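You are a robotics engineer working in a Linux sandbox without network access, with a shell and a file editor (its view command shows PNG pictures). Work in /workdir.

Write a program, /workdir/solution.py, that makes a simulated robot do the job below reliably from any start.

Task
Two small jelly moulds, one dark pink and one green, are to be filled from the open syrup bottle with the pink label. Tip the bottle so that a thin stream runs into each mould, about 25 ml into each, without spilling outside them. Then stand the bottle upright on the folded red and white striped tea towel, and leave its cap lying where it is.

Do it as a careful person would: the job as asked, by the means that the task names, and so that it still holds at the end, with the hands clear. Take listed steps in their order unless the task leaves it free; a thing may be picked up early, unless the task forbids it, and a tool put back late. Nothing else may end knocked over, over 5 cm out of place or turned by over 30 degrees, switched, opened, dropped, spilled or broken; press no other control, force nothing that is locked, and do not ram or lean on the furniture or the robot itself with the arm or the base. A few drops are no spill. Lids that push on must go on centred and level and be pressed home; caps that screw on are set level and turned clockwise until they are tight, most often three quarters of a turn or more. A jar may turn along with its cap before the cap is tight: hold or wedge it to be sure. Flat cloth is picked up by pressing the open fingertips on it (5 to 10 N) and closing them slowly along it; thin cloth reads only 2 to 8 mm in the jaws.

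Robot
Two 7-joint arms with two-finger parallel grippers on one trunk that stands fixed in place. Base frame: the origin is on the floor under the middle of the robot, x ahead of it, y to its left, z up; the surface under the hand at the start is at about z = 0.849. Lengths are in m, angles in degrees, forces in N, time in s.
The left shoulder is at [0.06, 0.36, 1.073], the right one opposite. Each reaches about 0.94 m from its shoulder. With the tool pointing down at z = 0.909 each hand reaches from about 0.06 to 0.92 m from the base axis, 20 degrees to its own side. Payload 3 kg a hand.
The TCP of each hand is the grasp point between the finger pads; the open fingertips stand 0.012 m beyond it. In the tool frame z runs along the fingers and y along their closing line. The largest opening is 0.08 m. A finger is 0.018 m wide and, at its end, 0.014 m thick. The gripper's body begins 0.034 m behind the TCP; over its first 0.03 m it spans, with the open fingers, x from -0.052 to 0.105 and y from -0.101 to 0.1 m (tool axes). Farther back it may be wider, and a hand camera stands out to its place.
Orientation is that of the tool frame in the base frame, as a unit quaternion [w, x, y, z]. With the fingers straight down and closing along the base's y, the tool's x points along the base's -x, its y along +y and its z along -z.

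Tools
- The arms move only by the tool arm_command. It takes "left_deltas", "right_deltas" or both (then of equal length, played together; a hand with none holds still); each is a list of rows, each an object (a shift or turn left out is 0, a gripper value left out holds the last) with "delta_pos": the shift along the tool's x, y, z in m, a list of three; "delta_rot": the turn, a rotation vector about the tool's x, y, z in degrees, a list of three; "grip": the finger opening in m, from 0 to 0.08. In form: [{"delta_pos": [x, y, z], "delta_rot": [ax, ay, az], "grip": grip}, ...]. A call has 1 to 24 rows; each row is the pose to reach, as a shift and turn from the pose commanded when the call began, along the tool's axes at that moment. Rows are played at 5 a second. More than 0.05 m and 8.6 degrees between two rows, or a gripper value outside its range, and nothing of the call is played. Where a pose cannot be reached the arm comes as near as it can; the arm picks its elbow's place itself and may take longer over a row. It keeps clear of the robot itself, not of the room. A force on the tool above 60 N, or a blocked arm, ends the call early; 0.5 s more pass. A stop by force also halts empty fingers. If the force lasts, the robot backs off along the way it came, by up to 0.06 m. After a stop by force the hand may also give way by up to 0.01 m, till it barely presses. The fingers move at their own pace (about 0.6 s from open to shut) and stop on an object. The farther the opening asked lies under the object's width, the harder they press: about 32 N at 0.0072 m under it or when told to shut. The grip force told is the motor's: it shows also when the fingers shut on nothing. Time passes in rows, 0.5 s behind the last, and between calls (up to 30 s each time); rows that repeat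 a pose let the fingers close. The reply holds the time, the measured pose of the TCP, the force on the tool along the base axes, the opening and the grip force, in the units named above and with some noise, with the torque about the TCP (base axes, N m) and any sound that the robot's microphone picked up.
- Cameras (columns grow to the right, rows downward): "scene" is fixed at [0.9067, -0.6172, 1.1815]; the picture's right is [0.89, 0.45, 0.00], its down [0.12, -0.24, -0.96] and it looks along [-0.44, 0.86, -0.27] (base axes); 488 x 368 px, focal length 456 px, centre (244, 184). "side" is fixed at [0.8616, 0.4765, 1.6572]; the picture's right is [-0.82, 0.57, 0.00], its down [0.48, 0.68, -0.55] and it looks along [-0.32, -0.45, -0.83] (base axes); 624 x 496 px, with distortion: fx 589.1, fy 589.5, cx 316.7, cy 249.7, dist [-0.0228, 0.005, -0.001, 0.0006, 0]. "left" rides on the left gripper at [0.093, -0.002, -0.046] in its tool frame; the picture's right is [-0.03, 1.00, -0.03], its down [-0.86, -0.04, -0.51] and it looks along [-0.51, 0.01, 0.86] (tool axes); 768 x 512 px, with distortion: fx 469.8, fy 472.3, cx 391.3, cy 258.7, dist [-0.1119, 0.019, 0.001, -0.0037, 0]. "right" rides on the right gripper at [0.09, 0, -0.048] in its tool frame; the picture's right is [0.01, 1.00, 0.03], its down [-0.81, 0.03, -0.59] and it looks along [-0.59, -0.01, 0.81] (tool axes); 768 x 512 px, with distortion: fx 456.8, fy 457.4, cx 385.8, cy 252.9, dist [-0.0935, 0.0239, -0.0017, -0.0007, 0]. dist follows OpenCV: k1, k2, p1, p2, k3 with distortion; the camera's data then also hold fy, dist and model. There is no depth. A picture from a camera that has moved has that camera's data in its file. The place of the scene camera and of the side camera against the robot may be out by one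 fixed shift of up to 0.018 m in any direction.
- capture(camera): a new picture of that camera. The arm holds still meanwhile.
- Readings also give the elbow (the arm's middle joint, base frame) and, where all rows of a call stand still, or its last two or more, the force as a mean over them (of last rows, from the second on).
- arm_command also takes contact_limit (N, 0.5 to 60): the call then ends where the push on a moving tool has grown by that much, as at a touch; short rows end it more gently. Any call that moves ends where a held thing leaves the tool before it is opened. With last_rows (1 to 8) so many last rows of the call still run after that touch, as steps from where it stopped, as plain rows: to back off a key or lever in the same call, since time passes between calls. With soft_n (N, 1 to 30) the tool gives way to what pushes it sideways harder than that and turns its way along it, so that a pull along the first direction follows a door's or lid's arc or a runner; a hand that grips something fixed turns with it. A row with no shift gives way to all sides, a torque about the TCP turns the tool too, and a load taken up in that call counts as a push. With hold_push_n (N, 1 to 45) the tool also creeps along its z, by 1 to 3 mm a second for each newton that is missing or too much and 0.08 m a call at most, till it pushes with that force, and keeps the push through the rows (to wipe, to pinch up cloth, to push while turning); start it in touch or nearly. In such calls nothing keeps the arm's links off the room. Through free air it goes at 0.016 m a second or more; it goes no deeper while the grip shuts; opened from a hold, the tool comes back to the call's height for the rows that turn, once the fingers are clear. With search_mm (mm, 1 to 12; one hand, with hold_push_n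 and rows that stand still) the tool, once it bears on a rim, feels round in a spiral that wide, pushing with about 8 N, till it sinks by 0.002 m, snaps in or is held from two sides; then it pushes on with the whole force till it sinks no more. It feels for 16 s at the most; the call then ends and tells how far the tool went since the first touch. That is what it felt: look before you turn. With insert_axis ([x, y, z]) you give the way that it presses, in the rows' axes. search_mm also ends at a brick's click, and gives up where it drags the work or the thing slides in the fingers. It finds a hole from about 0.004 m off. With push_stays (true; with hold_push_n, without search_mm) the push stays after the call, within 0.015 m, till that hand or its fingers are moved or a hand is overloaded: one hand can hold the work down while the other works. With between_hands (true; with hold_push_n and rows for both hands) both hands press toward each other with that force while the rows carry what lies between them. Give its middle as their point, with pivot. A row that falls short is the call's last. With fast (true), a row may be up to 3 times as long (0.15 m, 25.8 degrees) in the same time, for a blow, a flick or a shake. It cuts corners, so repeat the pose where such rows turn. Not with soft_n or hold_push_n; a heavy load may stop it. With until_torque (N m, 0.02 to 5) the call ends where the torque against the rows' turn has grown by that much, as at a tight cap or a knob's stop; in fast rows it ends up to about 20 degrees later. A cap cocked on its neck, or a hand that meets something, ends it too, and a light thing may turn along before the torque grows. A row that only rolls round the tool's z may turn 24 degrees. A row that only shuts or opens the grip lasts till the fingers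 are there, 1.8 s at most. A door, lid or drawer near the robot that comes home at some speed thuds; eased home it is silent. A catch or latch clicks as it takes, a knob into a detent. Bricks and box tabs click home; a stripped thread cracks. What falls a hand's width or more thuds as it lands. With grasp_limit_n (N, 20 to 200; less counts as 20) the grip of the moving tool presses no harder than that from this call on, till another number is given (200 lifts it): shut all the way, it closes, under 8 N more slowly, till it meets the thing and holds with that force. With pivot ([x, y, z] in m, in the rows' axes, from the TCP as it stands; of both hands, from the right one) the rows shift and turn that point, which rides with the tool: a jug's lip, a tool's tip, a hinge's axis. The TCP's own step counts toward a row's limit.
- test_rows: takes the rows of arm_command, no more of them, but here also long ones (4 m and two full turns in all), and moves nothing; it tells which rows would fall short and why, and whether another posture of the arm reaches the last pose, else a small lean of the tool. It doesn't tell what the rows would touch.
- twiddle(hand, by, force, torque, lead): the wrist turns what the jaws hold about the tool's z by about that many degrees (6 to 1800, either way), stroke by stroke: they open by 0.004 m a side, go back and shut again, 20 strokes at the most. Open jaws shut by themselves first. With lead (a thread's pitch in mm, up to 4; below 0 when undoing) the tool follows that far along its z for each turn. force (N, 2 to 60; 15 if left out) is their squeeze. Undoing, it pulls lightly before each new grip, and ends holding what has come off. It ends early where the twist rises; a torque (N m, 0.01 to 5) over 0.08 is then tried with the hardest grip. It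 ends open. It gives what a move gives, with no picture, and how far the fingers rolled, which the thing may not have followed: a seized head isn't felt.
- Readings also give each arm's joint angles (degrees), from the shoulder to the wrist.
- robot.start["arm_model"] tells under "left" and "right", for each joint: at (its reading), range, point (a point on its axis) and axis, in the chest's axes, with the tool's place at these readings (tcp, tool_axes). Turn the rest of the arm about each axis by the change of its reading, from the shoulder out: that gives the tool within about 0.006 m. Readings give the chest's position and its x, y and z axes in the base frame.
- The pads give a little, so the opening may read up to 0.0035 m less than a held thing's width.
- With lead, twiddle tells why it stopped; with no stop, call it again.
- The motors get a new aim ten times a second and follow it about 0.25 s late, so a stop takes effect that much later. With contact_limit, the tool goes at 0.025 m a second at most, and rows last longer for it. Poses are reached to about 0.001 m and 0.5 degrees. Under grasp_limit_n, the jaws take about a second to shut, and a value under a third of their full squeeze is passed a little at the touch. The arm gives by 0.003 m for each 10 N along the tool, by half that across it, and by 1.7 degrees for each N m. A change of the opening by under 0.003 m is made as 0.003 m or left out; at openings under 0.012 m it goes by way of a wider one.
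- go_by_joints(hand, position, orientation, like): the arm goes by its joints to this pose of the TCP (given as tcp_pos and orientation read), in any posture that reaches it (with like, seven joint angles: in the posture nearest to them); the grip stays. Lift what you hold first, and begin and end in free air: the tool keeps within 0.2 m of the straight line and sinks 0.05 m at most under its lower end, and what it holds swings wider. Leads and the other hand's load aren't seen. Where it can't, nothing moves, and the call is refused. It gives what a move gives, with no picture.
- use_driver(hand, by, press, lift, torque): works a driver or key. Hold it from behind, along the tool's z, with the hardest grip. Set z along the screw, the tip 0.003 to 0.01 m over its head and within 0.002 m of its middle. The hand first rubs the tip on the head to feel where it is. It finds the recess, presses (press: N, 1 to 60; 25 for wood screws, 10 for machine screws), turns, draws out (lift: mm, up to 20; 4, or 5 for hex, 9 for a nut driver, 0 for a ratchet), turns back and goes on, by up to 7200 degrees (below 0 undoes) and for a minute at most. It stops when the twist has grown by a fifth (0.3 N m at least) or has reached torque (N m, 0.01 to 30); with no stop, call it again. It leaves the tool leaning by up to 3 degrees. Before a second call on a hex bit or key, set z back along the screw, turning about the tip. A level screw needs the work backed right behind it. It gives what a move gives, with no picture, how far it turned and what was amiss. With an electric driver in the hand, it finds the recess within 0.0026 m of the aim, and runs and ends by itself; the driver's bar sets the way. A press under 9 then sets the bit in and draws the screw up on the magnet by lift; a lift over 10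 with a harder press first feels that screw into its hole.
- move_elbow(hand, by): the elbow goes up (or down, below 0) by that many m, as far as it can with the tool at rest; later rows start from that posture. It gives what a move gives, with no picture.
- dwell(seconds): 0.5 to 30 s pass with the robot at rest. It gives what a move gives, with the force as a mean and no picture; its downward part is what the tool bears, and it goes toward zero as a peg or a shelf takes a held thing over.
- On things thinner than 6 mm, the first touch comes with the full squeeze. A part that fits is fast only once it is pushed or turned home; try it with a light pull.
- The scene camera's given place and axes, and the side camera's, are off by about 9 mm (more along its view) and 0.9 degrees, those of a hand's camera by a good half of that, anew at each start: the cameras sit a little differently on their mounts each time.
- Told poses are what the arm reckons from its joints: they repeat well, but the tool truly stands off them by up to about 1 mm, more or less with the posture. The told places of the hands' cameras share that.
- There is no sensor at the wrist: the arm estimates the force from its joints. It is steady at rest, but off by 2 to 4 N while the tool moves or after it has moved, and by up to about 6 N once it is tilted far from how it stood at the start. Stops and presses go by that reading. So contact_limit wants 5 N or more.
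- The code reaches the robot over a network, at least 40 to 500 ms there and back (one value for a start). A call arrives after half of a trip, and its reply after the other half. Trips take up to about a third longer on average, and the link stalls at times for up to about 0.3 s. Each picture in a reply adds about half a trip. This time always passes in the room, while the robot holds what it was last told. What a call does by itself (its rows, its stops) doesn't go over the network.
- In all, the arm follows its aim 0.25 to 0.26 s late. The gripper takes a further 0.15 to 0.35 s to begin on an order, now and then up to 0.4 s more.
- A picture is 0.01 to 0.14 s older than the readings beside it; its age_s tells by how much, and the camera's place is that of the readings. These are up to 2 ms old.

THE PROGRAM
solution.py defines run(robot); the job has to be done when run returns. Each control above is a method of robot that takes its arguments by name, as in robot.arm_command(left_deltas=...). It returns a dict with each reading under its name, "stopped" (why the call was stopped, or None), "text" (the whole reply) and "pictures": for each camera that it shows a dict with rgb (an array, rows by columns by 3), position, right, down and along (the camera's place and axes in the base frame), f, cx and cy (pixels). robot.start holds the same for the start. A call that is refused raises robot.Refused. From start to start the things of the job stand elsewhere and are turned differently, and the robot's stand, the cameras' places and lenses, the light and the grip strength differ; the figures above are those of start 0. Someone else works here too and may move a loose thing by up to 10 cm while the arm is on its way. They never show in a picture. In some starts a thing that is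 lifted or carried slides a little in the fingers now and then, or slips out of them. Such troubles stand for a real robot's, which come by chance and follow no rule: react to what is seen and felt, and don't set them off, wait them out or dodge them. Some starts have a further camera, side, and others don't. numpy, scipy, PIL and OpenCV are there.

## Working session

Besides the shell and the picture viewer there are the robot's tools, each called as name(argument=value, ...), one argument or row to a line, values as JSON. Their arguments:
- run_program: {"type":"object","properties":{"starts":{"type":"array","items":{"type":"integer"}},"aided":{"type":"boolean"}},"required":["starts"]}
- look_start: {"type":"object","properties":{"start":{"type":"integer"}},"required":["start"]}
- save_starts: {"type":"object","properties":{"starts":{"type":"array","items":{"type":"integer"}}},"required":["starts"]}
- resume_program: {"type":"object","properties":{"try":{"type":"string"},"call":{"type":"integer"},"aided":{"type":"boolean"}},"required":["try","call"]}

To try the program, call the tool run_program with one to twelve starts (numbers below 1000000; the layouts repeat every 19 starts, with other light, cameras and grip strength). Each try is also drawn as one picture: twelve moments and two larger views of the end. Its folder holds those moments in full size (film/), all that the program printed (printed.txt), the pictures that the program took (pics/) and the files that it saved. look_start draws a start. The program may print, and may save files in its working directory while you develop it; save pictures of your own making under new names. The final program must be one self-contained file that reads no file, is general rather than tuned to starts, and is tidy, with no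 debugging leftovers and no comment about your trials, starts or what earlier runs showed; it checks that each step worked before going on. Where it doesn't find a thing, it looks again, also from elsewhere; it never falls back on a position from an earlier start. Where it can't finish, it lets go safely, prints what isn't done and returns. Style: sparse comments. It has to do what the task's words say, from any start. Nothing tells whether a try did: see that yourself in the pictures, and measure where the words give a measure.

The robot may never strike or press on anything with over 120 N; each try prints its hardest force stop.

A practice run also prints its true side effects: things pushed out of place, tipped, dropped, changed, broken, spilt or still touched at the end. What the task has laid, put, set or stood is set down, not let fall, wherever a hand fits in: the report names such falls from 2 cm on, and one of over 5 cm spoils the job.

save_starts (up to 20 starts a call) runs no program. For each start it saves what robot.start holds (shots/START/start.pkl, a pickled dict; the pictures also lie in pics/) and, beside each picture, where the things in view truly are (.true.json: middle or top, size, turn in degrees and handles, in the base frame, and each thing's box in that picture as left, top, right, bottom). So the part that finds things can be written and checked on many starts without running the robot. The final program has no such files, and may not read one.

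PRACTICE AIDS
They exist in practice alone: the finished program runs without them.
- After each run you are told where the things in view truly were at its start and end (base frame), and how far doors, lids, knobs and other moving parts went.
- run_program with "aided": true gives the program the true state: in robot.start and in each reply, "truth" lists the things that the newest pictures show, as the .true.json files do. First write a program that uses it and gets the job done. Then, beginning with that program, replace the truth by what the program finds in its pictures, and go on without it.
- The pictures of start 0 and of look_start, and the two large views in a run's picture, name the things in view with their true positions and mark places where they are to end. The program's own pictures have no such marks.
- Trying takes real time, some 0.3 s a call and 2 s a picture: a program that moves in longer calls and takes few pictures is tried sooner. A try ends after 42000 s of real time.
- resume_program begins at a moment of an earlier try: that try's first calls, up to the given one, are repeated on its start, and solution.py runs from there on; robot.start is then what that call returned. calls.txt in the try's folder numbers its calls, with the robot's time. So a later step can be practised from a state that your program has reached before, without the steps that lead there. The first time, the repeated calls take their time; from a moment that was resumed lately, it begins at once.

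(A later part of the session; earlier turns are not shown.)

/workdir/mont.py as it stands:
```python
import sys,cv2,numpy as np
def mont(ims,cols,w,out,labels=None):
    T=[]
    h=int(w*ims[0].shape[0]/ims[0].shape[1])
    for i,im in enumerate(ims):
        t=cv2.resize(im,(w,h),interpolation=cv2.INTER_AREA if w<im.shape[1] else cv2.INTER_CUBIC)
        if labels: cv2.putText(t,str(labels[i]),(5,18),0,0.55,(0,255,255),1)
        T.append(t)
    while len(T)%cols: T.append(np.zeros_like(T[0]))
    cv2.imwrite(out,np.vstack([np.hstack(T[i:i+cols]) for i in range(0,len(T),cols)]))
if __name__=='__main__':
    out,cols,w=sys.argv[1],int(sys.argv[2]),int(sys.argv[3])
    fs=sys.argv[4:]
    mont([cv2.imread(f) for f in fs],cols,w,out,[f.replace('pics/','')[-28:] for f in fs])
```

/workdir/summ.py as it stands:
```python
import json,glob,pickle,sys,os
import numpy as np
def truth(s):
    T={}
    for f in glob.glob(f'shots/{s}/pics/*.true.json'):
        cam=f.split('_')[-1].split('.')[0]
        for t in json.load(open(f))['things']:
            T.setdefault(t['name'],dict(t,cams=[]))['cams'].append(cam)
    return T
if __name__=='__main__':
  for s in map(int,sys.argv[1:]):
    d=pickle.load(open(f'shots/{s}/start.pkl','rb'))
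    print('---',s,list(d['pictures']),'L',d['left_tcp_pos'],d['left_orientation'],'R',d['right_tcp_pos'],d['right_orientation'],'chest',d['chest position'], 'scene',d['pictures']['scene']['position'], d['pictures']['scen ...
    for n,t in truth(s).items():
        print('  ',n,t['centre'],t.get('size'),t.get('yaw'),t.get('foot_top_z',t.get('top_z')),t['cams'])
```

View /workdir/v/side.png

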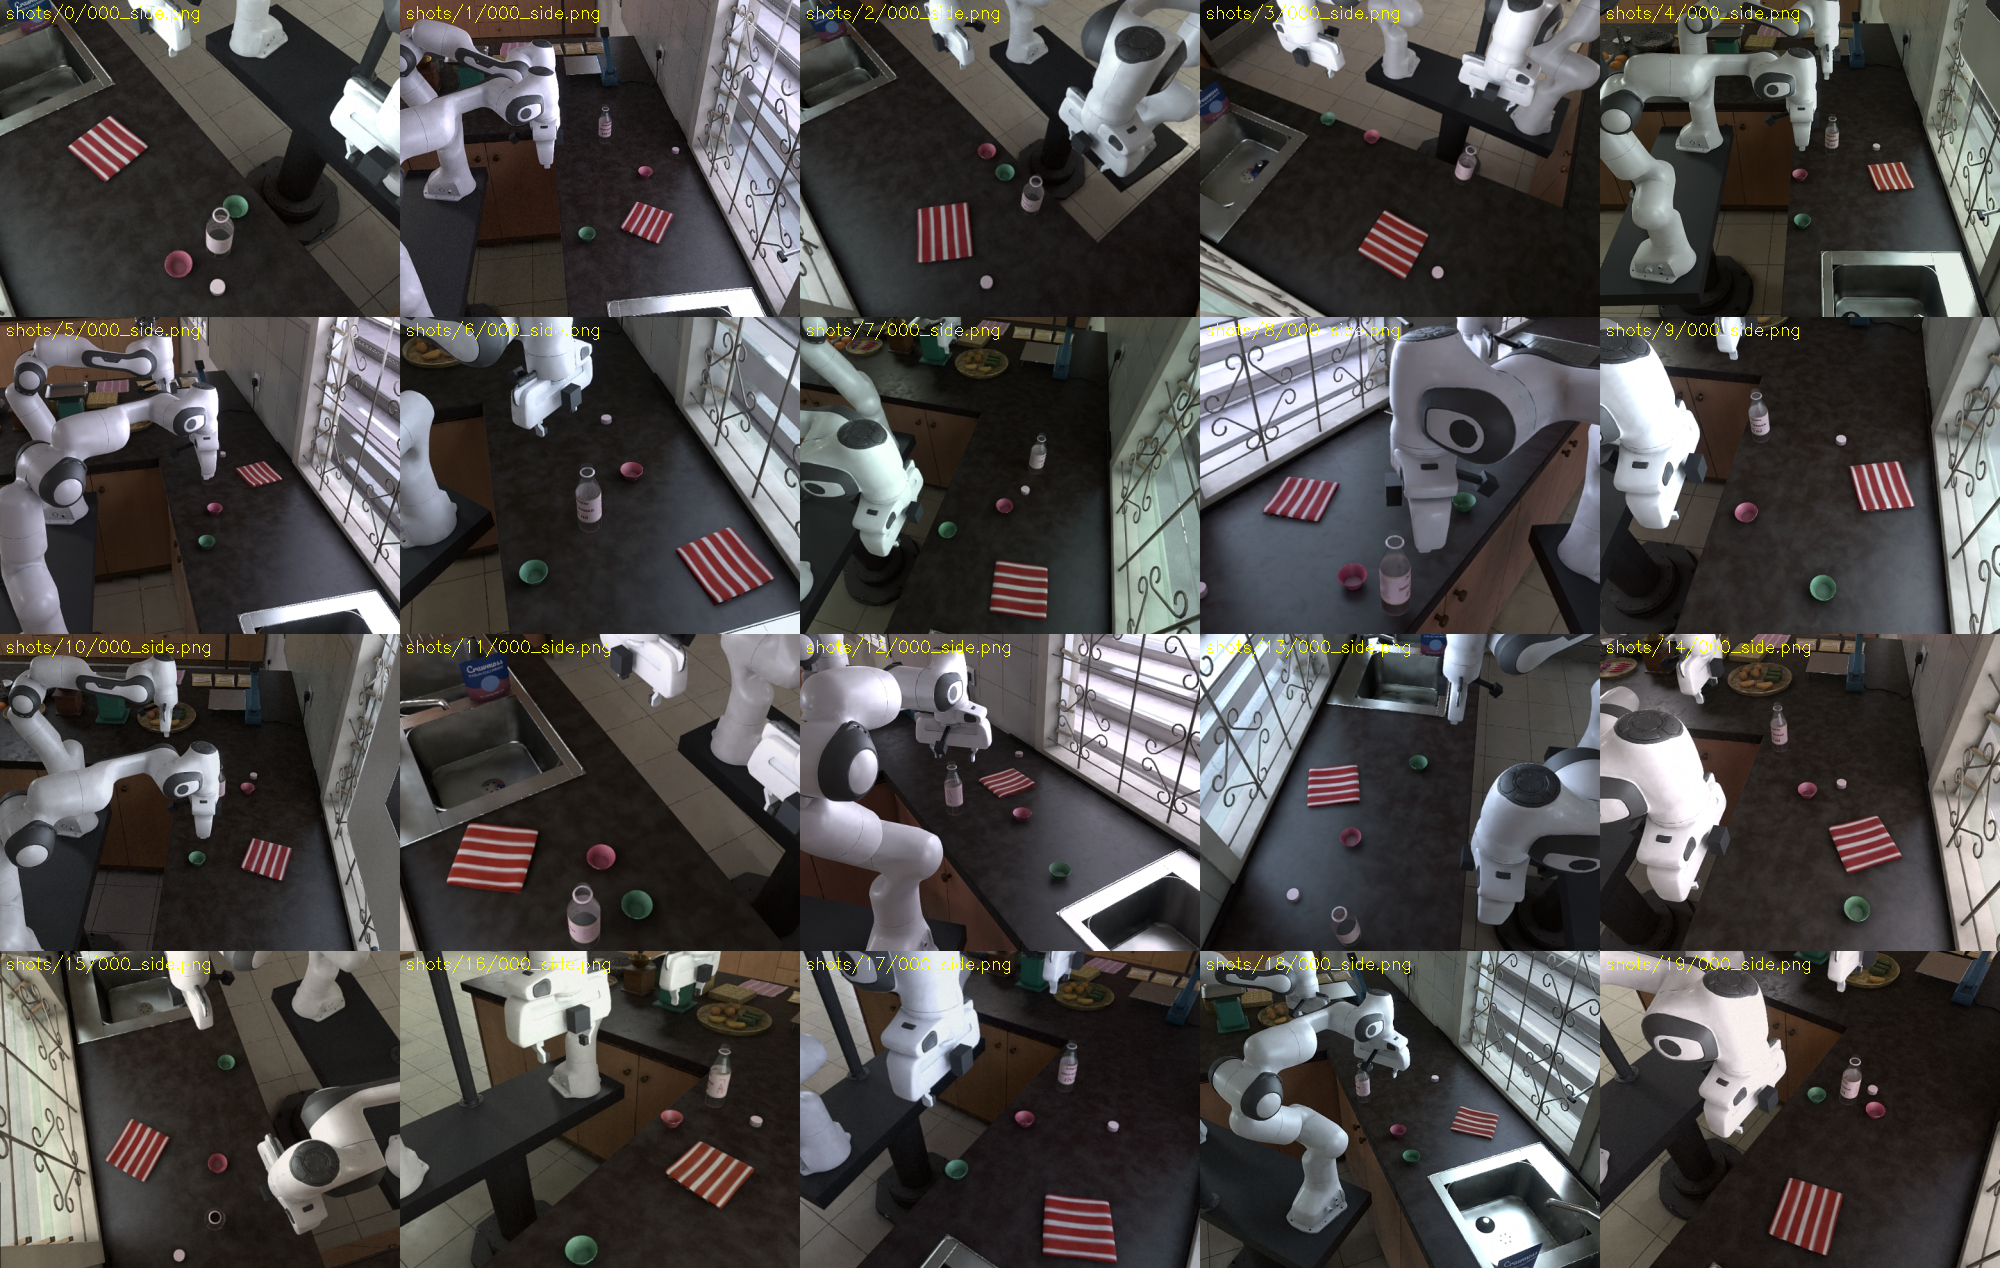

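View /workdir/v/scene.png

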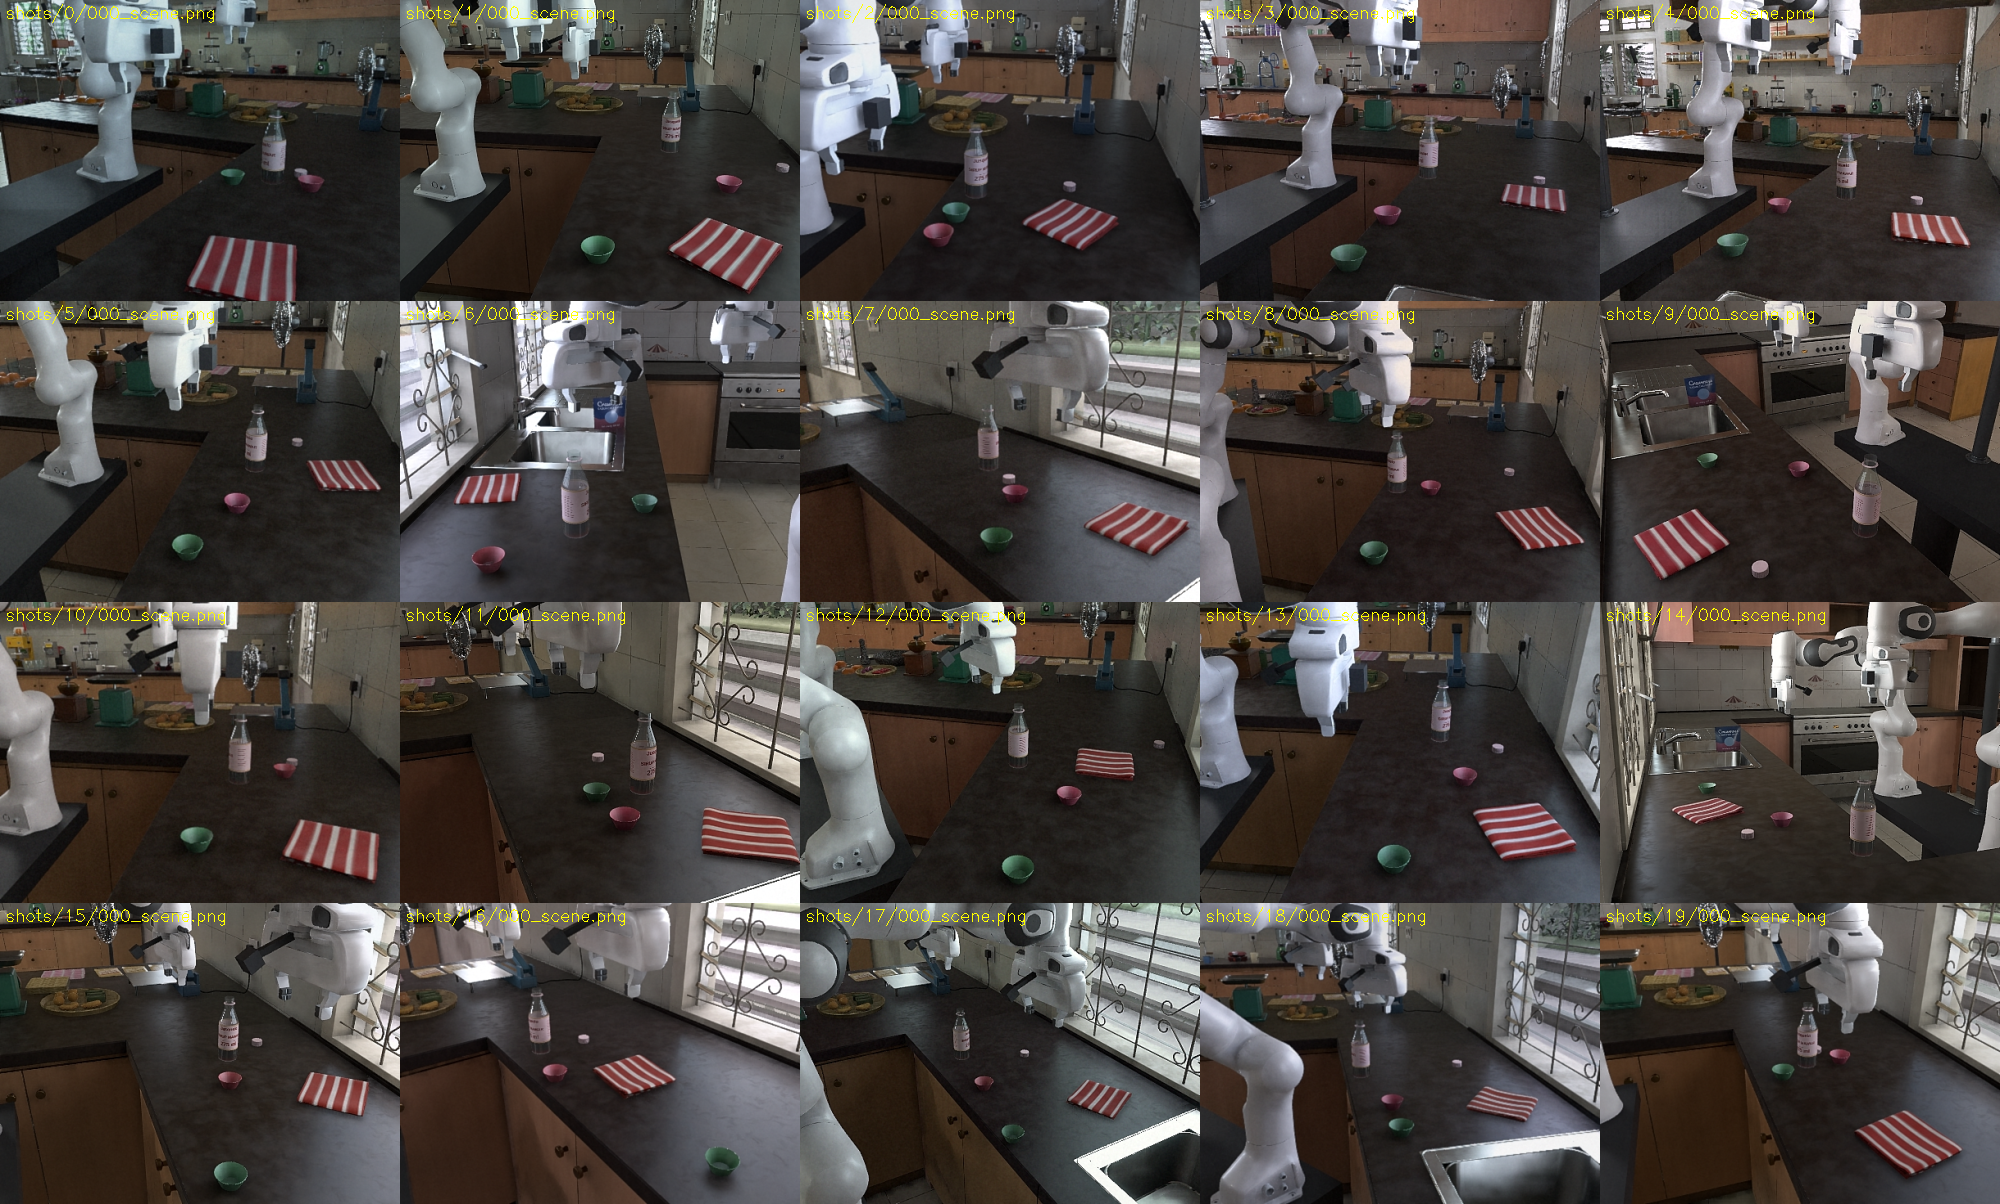

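View /workdir/v/left.png

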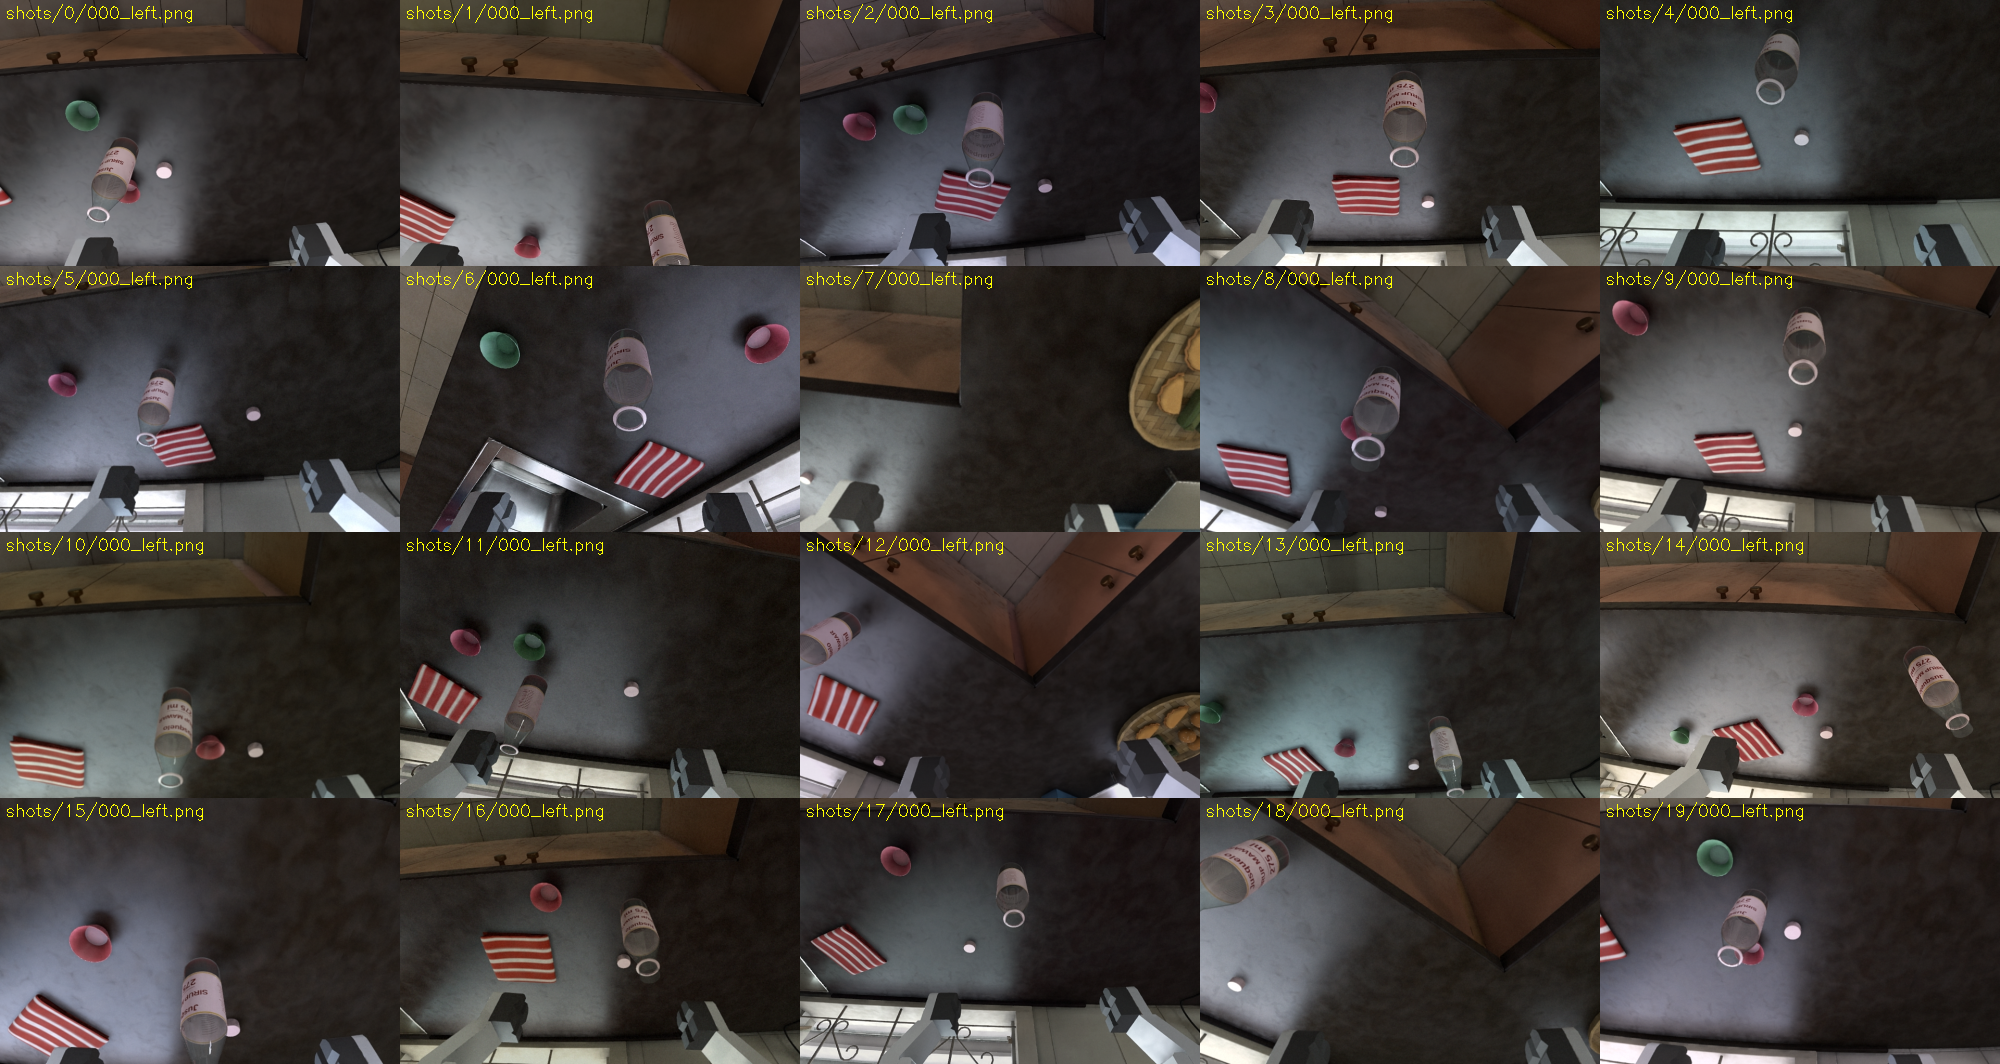

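View /workdir/v/right.png

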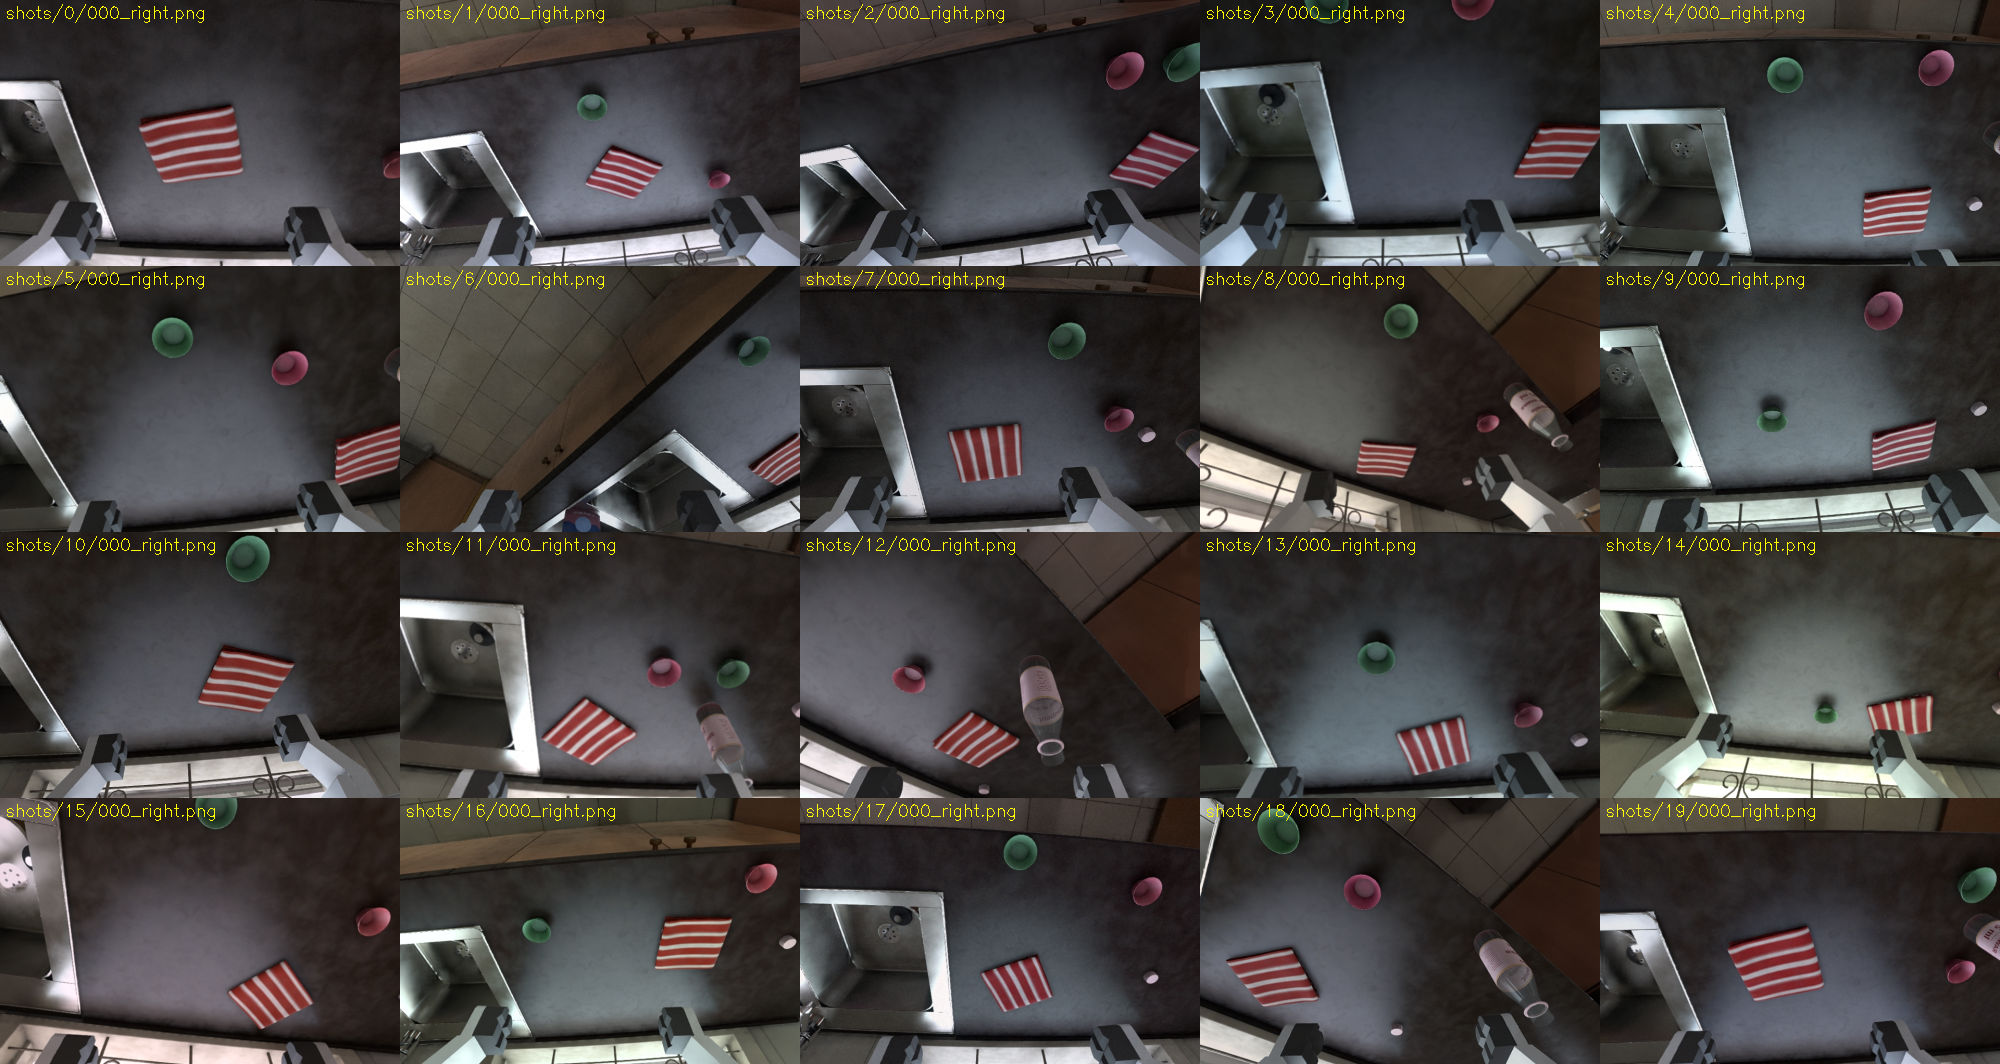

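```bash
cd /workdir; cat > crop.py <<'E'
import json,cv2,numpy as np,pickle
from mont import mont
ims=[];lab=[]
for s,c in [(0,'left'),(2,'left'),(3,'left'),(6,'left'),(8,'left'),(12,'right'),(18,'left'),(15,'left'),(8,'side'),(6,'side'),(11,'scene'),(9,'scene')]:
    d=pickle.load(open(f'shots/{s}/start.pkl','rb'))
    im=d['pictures'][c]['rgb'][:,:,::-1]
    b=[t for t in json.load(open(f'shots/{s}/pics/000_{c}.true.json'))['things'] if 'bottle' in t['name']][0]['box']
    cx,cy=(b[0]+b[2])/2,(b[1]+b[3])/2; r=int(max(b[2]-b[0],b[3]-b[1])*1.15)
    t=cv2.getRectSubPix(np.ascontiguousarray(im),(r,r),(cx,cy))
    ims.append(np.uint8(255*(t/255.)**0.6));lab.append(f'{s}{c}')
mont(ims,4,450,'v/a.png',lab)
E
python3 crop.py
```

```text
(no output)
```

View /workdir/v/a.png

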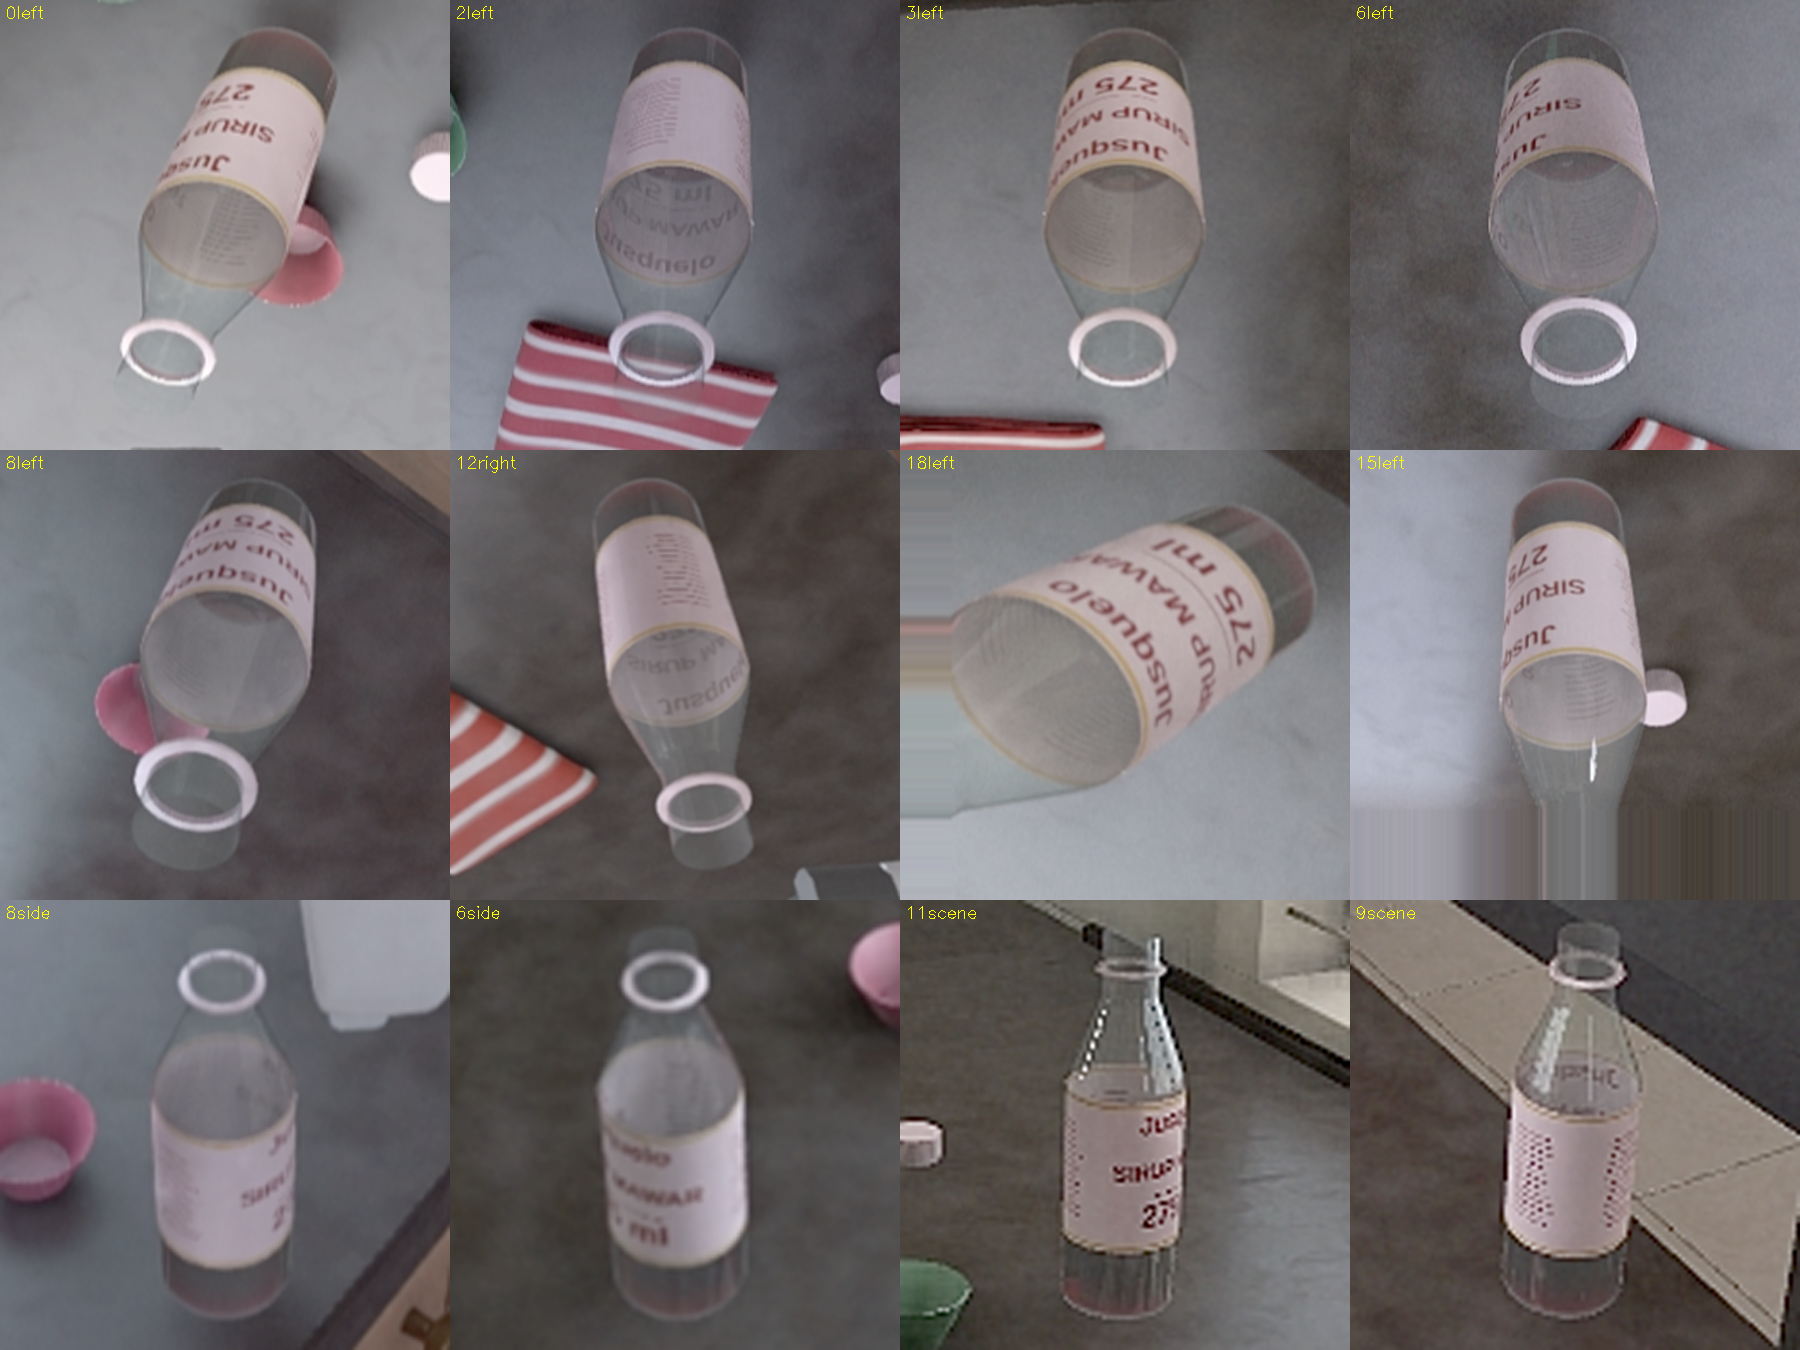

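```bash
cd /workdir; cat > kin.py <<'E'
import numpy as np, cv2, time, pickle
from scipy.spatial.transform import Rotation as Rot
UP=np.array([0.,0.,1.])
def unit(v):
    v=np.asarray(v,float); return v/np.linalg.norm(v,axis=-1,keepdims=True)
def turn(axis,deg): return Rot.from_rotvec(unit(axis)*np.radians(deg)).as_matrix()
def heading(deg): return np.array([np.cos(np.radians(deg)),np.sin(np.radians(deg)),0.])
def skew(a): return np.array([[0,-a[2],a[1]],[a[2],0,-a[0]],[-a[1],a[0],0]])
def side_frame(az,pitch):
    d=heading(az); p=np.radians(pitch)
    z=d*np.cos(p)-UP*np.sin(p); x=UP*np.cos(p)+d*np.sin(p)
    return np.column_stack([x,np.cross(z,x),z])
class Chain:
    def __init__(s,start,hand):
        m=start['arm_model'][hand]; C=np.array(start['chest axes']).T; o=np.array(start['chest position'])
        s.at=np.radians(m['at']); s.lo,s.hi=np.radians(m['range']).T
        s.pt=np.array(m['point'])@C.T+o; s.ax=unit(np.array(m['axis'])@C.T)
        s.tcp=C@m['tcp']+o; s.R=Rot.from_matrix(C@np.array(m['tool_axes']).T).as_matrix()
        s.K=[skew(a) for a in s.ax]
    def frames(s,q):
        n=len(q); R=np.tile(np.eye(3),(n,1,1)); t=np.zeros((n,3)); Rs=[];ts=[]
        for j in range(7):
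            a=(q[:,j]-s.at[j])[:,None,None]
            Q=np.eye(3)+np.sin(a)*s.K[j]+(1-np.cos(a))*(s.K[j]@s.K[j])
            p=R@s.pt[j]+t; R=R@Q; t=p-R@s.pt[j]; Rs.append(R); ts.append(t)
        return np.stack(Rs,1),np.stack(ts,1)
    def fk(s,q):
        Rs,ts=s.frames(q); p=Rs[:,6]@s.tcp+ts[:,6]; R=Rs[:,6]@s.R
        P=np.einsum('njab,jb->nja',Rs,s.pt)+ts; A=np.einsum('njab,jb->nja',Rs,s.ax)
        J=np.concatenate([np.cross(A,p[:,None]-P),A*0.3],2).transpose(0,2,1)
        return p,R,J,P
    def ik(s,p,R,q,it=60,margin=0.05):
        q=q.copy()
        for i in range(it):
            p0,R0,J,P=s.fk(q)
            e=np.concatenate([p-p0,0.3*Rot.from_matrix(R@R0.transpose(0,2,1)).as_rotvec()],1)
            n=np.linalg.norm(e,axis=1)
            if n.max()<2e-4: break
            lam=(1e-4+0.05*n**2)[:,None,None]
            dq=(J.transpose(0,2,1)@np.linalg.solve(J@J.transpose(0,2,1)+lam*np.eye(6),e[:,:,None]))[:,:,0]
            dq*=np.minimum(1,0.5/(np.abs(dq).max(1,keepdims=True)+1e-9))
            q=np.clip(q+dq,s.lo+margin,s.hi-margin)
        return q,n
E
cat > t1.py <<'E'
from kin import *
from summ import truth
np.set_printoptions(precision=3,suppress=True,linewidth=200)
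for s in range(20):
    d=pickle.load(open(f'shots/{s}/start.pkl','rb'))
    o=[]
    for h in ('left','right'):
        c=d['pictures'][h]; R=Rot.from_quat(d[h+'_orientation'],scalar_first=True).as_matrix()
        a=R.T@c['along']
        o+=[R.T@(c['position']-d[h+'_tcp_pos']),round(np.degrees(np.arctan2(-a[0],a[2])),1),c['f']]
    print(s,*o)
d=pickle.load(open('shots/0/start.pkl','rb'))
ch=Chain(d,'left'); rng=np.random.default_rng(0)
for pitch in (0,15):
  print('pitch',pitch, list(range(-120,121,15)))
  for r in (0.35,0.42,0.5,0.6,0.7,0.8,0.85,0.9,0.92):
    row=[]
    for az in range(-120,121,15):
        q0=rng.uniform(ch.lo,ch.hi,(60,7)); q0[:,:3]*=0.5
        q,e=ch.ik(np.array([0.06+r,0.36,0.96]),side_frame(az,pitch),q0)
        P=ch.fk(q)[3]
        ok=(e<1e-3)&(P[:,3:,2].min(1)>0.87+0.08)
        m=np.degrees(np.minimum(q-ch.lo,ch.hi-q).min(1))
        row.append(int(m[ok].max()) if ok.any() else -1)
    print(r,np.array(row))
E
python3 t1.py
```

```text
0 [ 0.093 -0.002 -0.046] 30.9 469.8 [ 0.09  -0.001 -0.047] 36.3 456.8
1 [ 0.092 -0.001 -0.046] 29.9 425.4 [ 0.086  0.001 -0.044] 36.0 405.2
2 [ 0.089 -0.005 -0.045] 36.4 407.5 [ 0.085  0.005 -0.045] 35.1 352.2
3 [ 0.091 -0.001 -0.049] 38.5 441.6 [ 0.088  0.003 -0.048] 37.8 460.6
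4 [ 0.091  0.005 -0.044] 38.7 443.1 [ 0.094 -0.005 -0.048] 29.6 442.4
5 [ 0.09  -0.004 -0.043] 38.9 412.3 [ 0.095  0.001 -0.046] 30.7 462.6
6 [ 0.092  0.004 -0.046] 36.0 447.5 [ 0.091 -0.001 -0.047] 29.5 371.7
7 [ 0.089  0.001 -0.042] 33.1 424.5 [ 0.09   0.003 -0.048] 31.8 422.1
8 [ 0.09  -0.001 -0.046] 29.4 360.9 [ 0.09  -0.005 -0.042] 36.4 375.6
9 [ 0.095 -0.001 -0.048] 37.2 430.4 [ 0.089 -0.005 -0.043] 38.8 462.5
10 [ 0.092 -0.002 -0.043] 32.2 462.2 [ 0.092 -0.004 -0.047] 39.0 425.9
11 [ 0.092  0.003 -0.045] 38.8 437.7 [ 0.089 -0.001 -0.042] 32.4 470.9
12 [ 0.094 -0.006 -0.049] 32.7 414.2 [ 0.091  0.005 -0.043] 32.9 406.9
13 [ 0.093 -0.003 -0.047] 29.3 353.6 [ 0.092 -0.    -0.047] 30.3 412.8
14 [ 0.086 -0.004 -0.045] 34.3 420.0 [ 0.085 -0.004 -0.042] 37.9 362.9
15 [ 0.086 -0.003 -0.043] 29.5 469.4 [ 0.082 -0.005 -0.042] 29.4 429.4
16 [ 0.09  -0.005 -0.048] 34.2 378.3 [ 0.091  0.005 -0.045] 34.2 399.3
17 [ 0.091 -0.005 -0.047] 38.3 382.9 [ 0.09  -0.006 -0.047] 30.4 389.7
18 [ 0.087 -0.005 -0.047] 35.2 456.2 [ 0.087  0.002 -0.047] 29.3 374.8
19 [ 0.093  0.003 -0.049] 30.2 456.6 [ 0.086  0.003 -0.046] 29.3 387.3
pitch 0 [-120, -105, -90, -75, -60, -45, -30, -15, 0, 15, 30, 45, 60, 75, 90, 105, 120]
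0.35 [50 42 32 23 12  3  6 -1 -1 -1  3  3 12 22 34 42 50]
0.42 [61 53 43 31 21 14 11  6  5  7  8 14 21 31 43 53 61]
0.5 [57 64 56 44 34 28 27 18  6 18 26 27 34 44 56 64 56]
0.6 [39 50 58 62 51 44 37 15 -1 14 41 45 51 62 58 50 39]
0.7 [-1 23 42 53 60 58 42 15 -1 15 42 58 60 53 42 23 -1]
0.8 [-1 -1 -1 32 45 51 43 20 -1 20 43 51 45 32 -1 -1 -1]
0.85 [-1 -1 -1 -1 32 43 43 25 -1 23 41 43 32 -1 -1 -1 -1]
0.9 [-1 -1 -1 -1 -1 28 36 30 -1 27 36 28 -1 -1 -1 -1 -1]
0.92 [-1 -1 -1 -1 -1 -1 28 28  8 28 28 -1 -1 -1 -1 -1 -1]
pitch 15 [-120, -105, -90, -75, -60, -45, -30, -15, 0, 15, 30, 45, 60, 75, 90, 105, 120]
0.35 [46 38 30 19  9  2  3 -1 -1 -1 -1 -1  9 18 31 40 46]
0.42 [58 50 39 29 19 14 11  9 -1  9 13 14 19 29 40 50 58]
0.5 [65 63 53 42 32 28 29 10 -1 10 21 28 32 42 53 64 65]
0.6 [47 57 65 60 50 45 36 10 -1 10 36 45 50 60 65 57 48]
0.7 [-1 34 49 58 65 60 43 12 -1 12 42 64 65 58 49 34 -1]
0.8 [-1 -1 -1 38 49 55 51 18 -1 18 53 55 49 38 -1 -1 -1]
0.85 [-1 -1 -1 -1 37 46 49 27 -1 27 49 45 37 -1 -1 -1 -1]
0.9 [-1 -1 -1 -1 -1 31 37 36 17 34 37 31 -1 -1 -1 -1 -1]
0.92 [-1 -1 -1 -1 -1 -1 29 28 18 27 29 -1 -1 -1 -1 -1 -1]
```

```bash
cd /workdir; cat > dev.py <<'E'

LOG=[]
class Arm:
    def __init__(s,robot,hand):
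        s.robot,s.hand=robot,hand; s.r=robot.start; s.sync()
    def pose(s):
        return np.array(s.r[s.hand+'_tcp_pos']),Rot.from_quat(s.r[s.hand+'_orientation'],scalar_first=True).as_matrix()
    def sync(s): s.p,s.R=s.pose()
    def q(s): return np.radians(s.r[s.hand+'_joint angles'])
    def show(s,tag):
        r=s.r;h=s.hand
        p,R=s.pose()
        print(tag,r['clock'],r['stopped'],np.round(p,4),'err',np.round((p-s.p)*1000,1),np.round(np.degrees(Rot.from_matrix(R@s.R.T).as_rotvec()),2),'F',r[h+'_force'],r[h+'_wrist_torque'],r[h+'_opening'],r[h+'_grip_force'],r[h+'_joint angles'])
    def play(s,poses,grip=None,**kw):
        for i in range(0,len(poses),24):
            rows=[]
            for p,R in poses[i:i+24]:
                row=dict(delta_pos=(s.R.T@(p-s.p)).tolist(),delta_rot=np.degrees(Rot.from_matrix(s.R.T@R).as_rotvec()).tolist())
                if grip is not None: row['grip']=grip
                rows.append(row)
            s.r=s.robot.arm_command(**{s.hand+'_deltas':rows},**kw)
            s.p,s.R=p,R
            if s.r['stopped']:
                print('STOP',s.r['stopped']); s.sync(); break
        return s.r
    def line(s,p,R=None,step=0.03,ang=6,**kw):
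        p=np.asarray(p,float); R=s.R if R is None else R
        rv=Rot.from_matrix(R@s.R.T).as_rotvec()
        n=int(max(np.linalg.norm(p-s.p)/step,np.degrees(np.linalg.norm(rv))/ang))+1
        return s.play([(s.p+(p-s.p)*k/n,Rot.from_rotvec(rv*k/n).as_matrix()@s.R) for k in range(1,n+1)],**kw)
def snap(robot,cam,tag):
    r=robot.capture(camera=cam); LOG.append((tag,cam,dict(r))); return r
def dump():
    pickle.dump(LOG,open('log.pkl','wb'))
def cam_mount(start,h):
    c=start['pictures'][h]; R=Rot.from_quat(start[h+'_orientation'],scalar_first=True).as_matrix()
    return R.T@(c['position']-start[h+'_tcp_pos']),R.T@c['along']
def view_pose(mount,target,R,dist):
    return np.asarray(target)-R@(mount[1]*dist+mount[0])
E
cat > e1.py <<'E'
def run(robot):
    st=robot.start
    print(st['truth'])
    T={t['name']:t for t in (st['truth']['things'] if isinstance(st['truth'],dict) else st['truth'])}
    L=Arm(robot,'left');Rr=Arm(robot,'right')
    b=np.array(T['table rose syrup bottle']['centre']); z0,z1=T['table rose syrup bottle']['foot_top_z']; H=z1-z0
    m=np.array(T['pink jelly mould']['centre']); m[2]=T['pink jelly mould']['foot_top_z'][1]
    az=-50; R=side_frame(az,8); g=np.array([b[0],b[1],z0+0.09])
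    try:
        L.line(g-heading(az)*0.1+UP*0.2,R); L.show('pre'); print(L.r['text'],list(L.r['pictures']))
        L.line(g-heading(az)*0.1,R); L.show('low')
        snap(robot,'left','pre')
        L.line(g-heading(az)*0.002,R,step=0.01); L.show('in')
        for i in range(3):
            L.r=robot.dwell(seconds=2); L.show('dw')
        print(L.r['text'])
        L.play([(L.p,L.R)]*3,grip=0.0); L.show('grip')
        L.line(L.p+UP*0.1,step=0.015); L.show('lift')
        for i in range(3):
            L.r=robot.dwell(seconds=2); L.show('dw')
        r=snap(robot,'left','held'); print(r['text'])
        mt=cam_mount(st,'right'); Rv=side_frame(20,85)
        Rr.line(view_pose(mt,m+UP*0.02,side_frame(60,70),0.3),side_frame(60,70)); Rr.show('view')
        lip=R.T@(UP*(H-0.09)+heading(az)*(0.013+0.002))
        def pose(t):
            Rt=turn(np.cross(UP,heading(az)),t)@R
            h=np.interp(t,[0,30,60,75,120],[0.2,0.17,0.1,0.06,0.02]) if t<75 else np.interp(t,[75,90,120],[0.06,0.03,0.03])
            return m+UP*h-heading(az)*0.006-Rt@lip,Rt
        L.line(*pose(0),step=0.02); L.show('over')
        L.play([pose(t) for t in range(3,58,3)]); L.show('57')
        for t in range(60,100,3):
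            L.play([pose(t-2),pose(t-1),pose(t)]); L.show(f't{t}')
            r=snap(robot,'right',t)
            for i in range(2):
                L.r=robot.dwell(seconds=1.5); L.show('  dw')
            print([x for x in r['truth'] if 'pink' in x['name'] or 'bottle' in x['name']] if isinstance(r['truth'],list) else r['truth'])
            if t in (81,): snap(robot,'left',t); print(L.r['text'])
        L.play([pose(t) for t in range(96,-1,-6)])
        snap(robot,'right','end')
    finally: dump()
E
cat kin.py dev.py e1.py > solution.py
```

```text
(no output)
```

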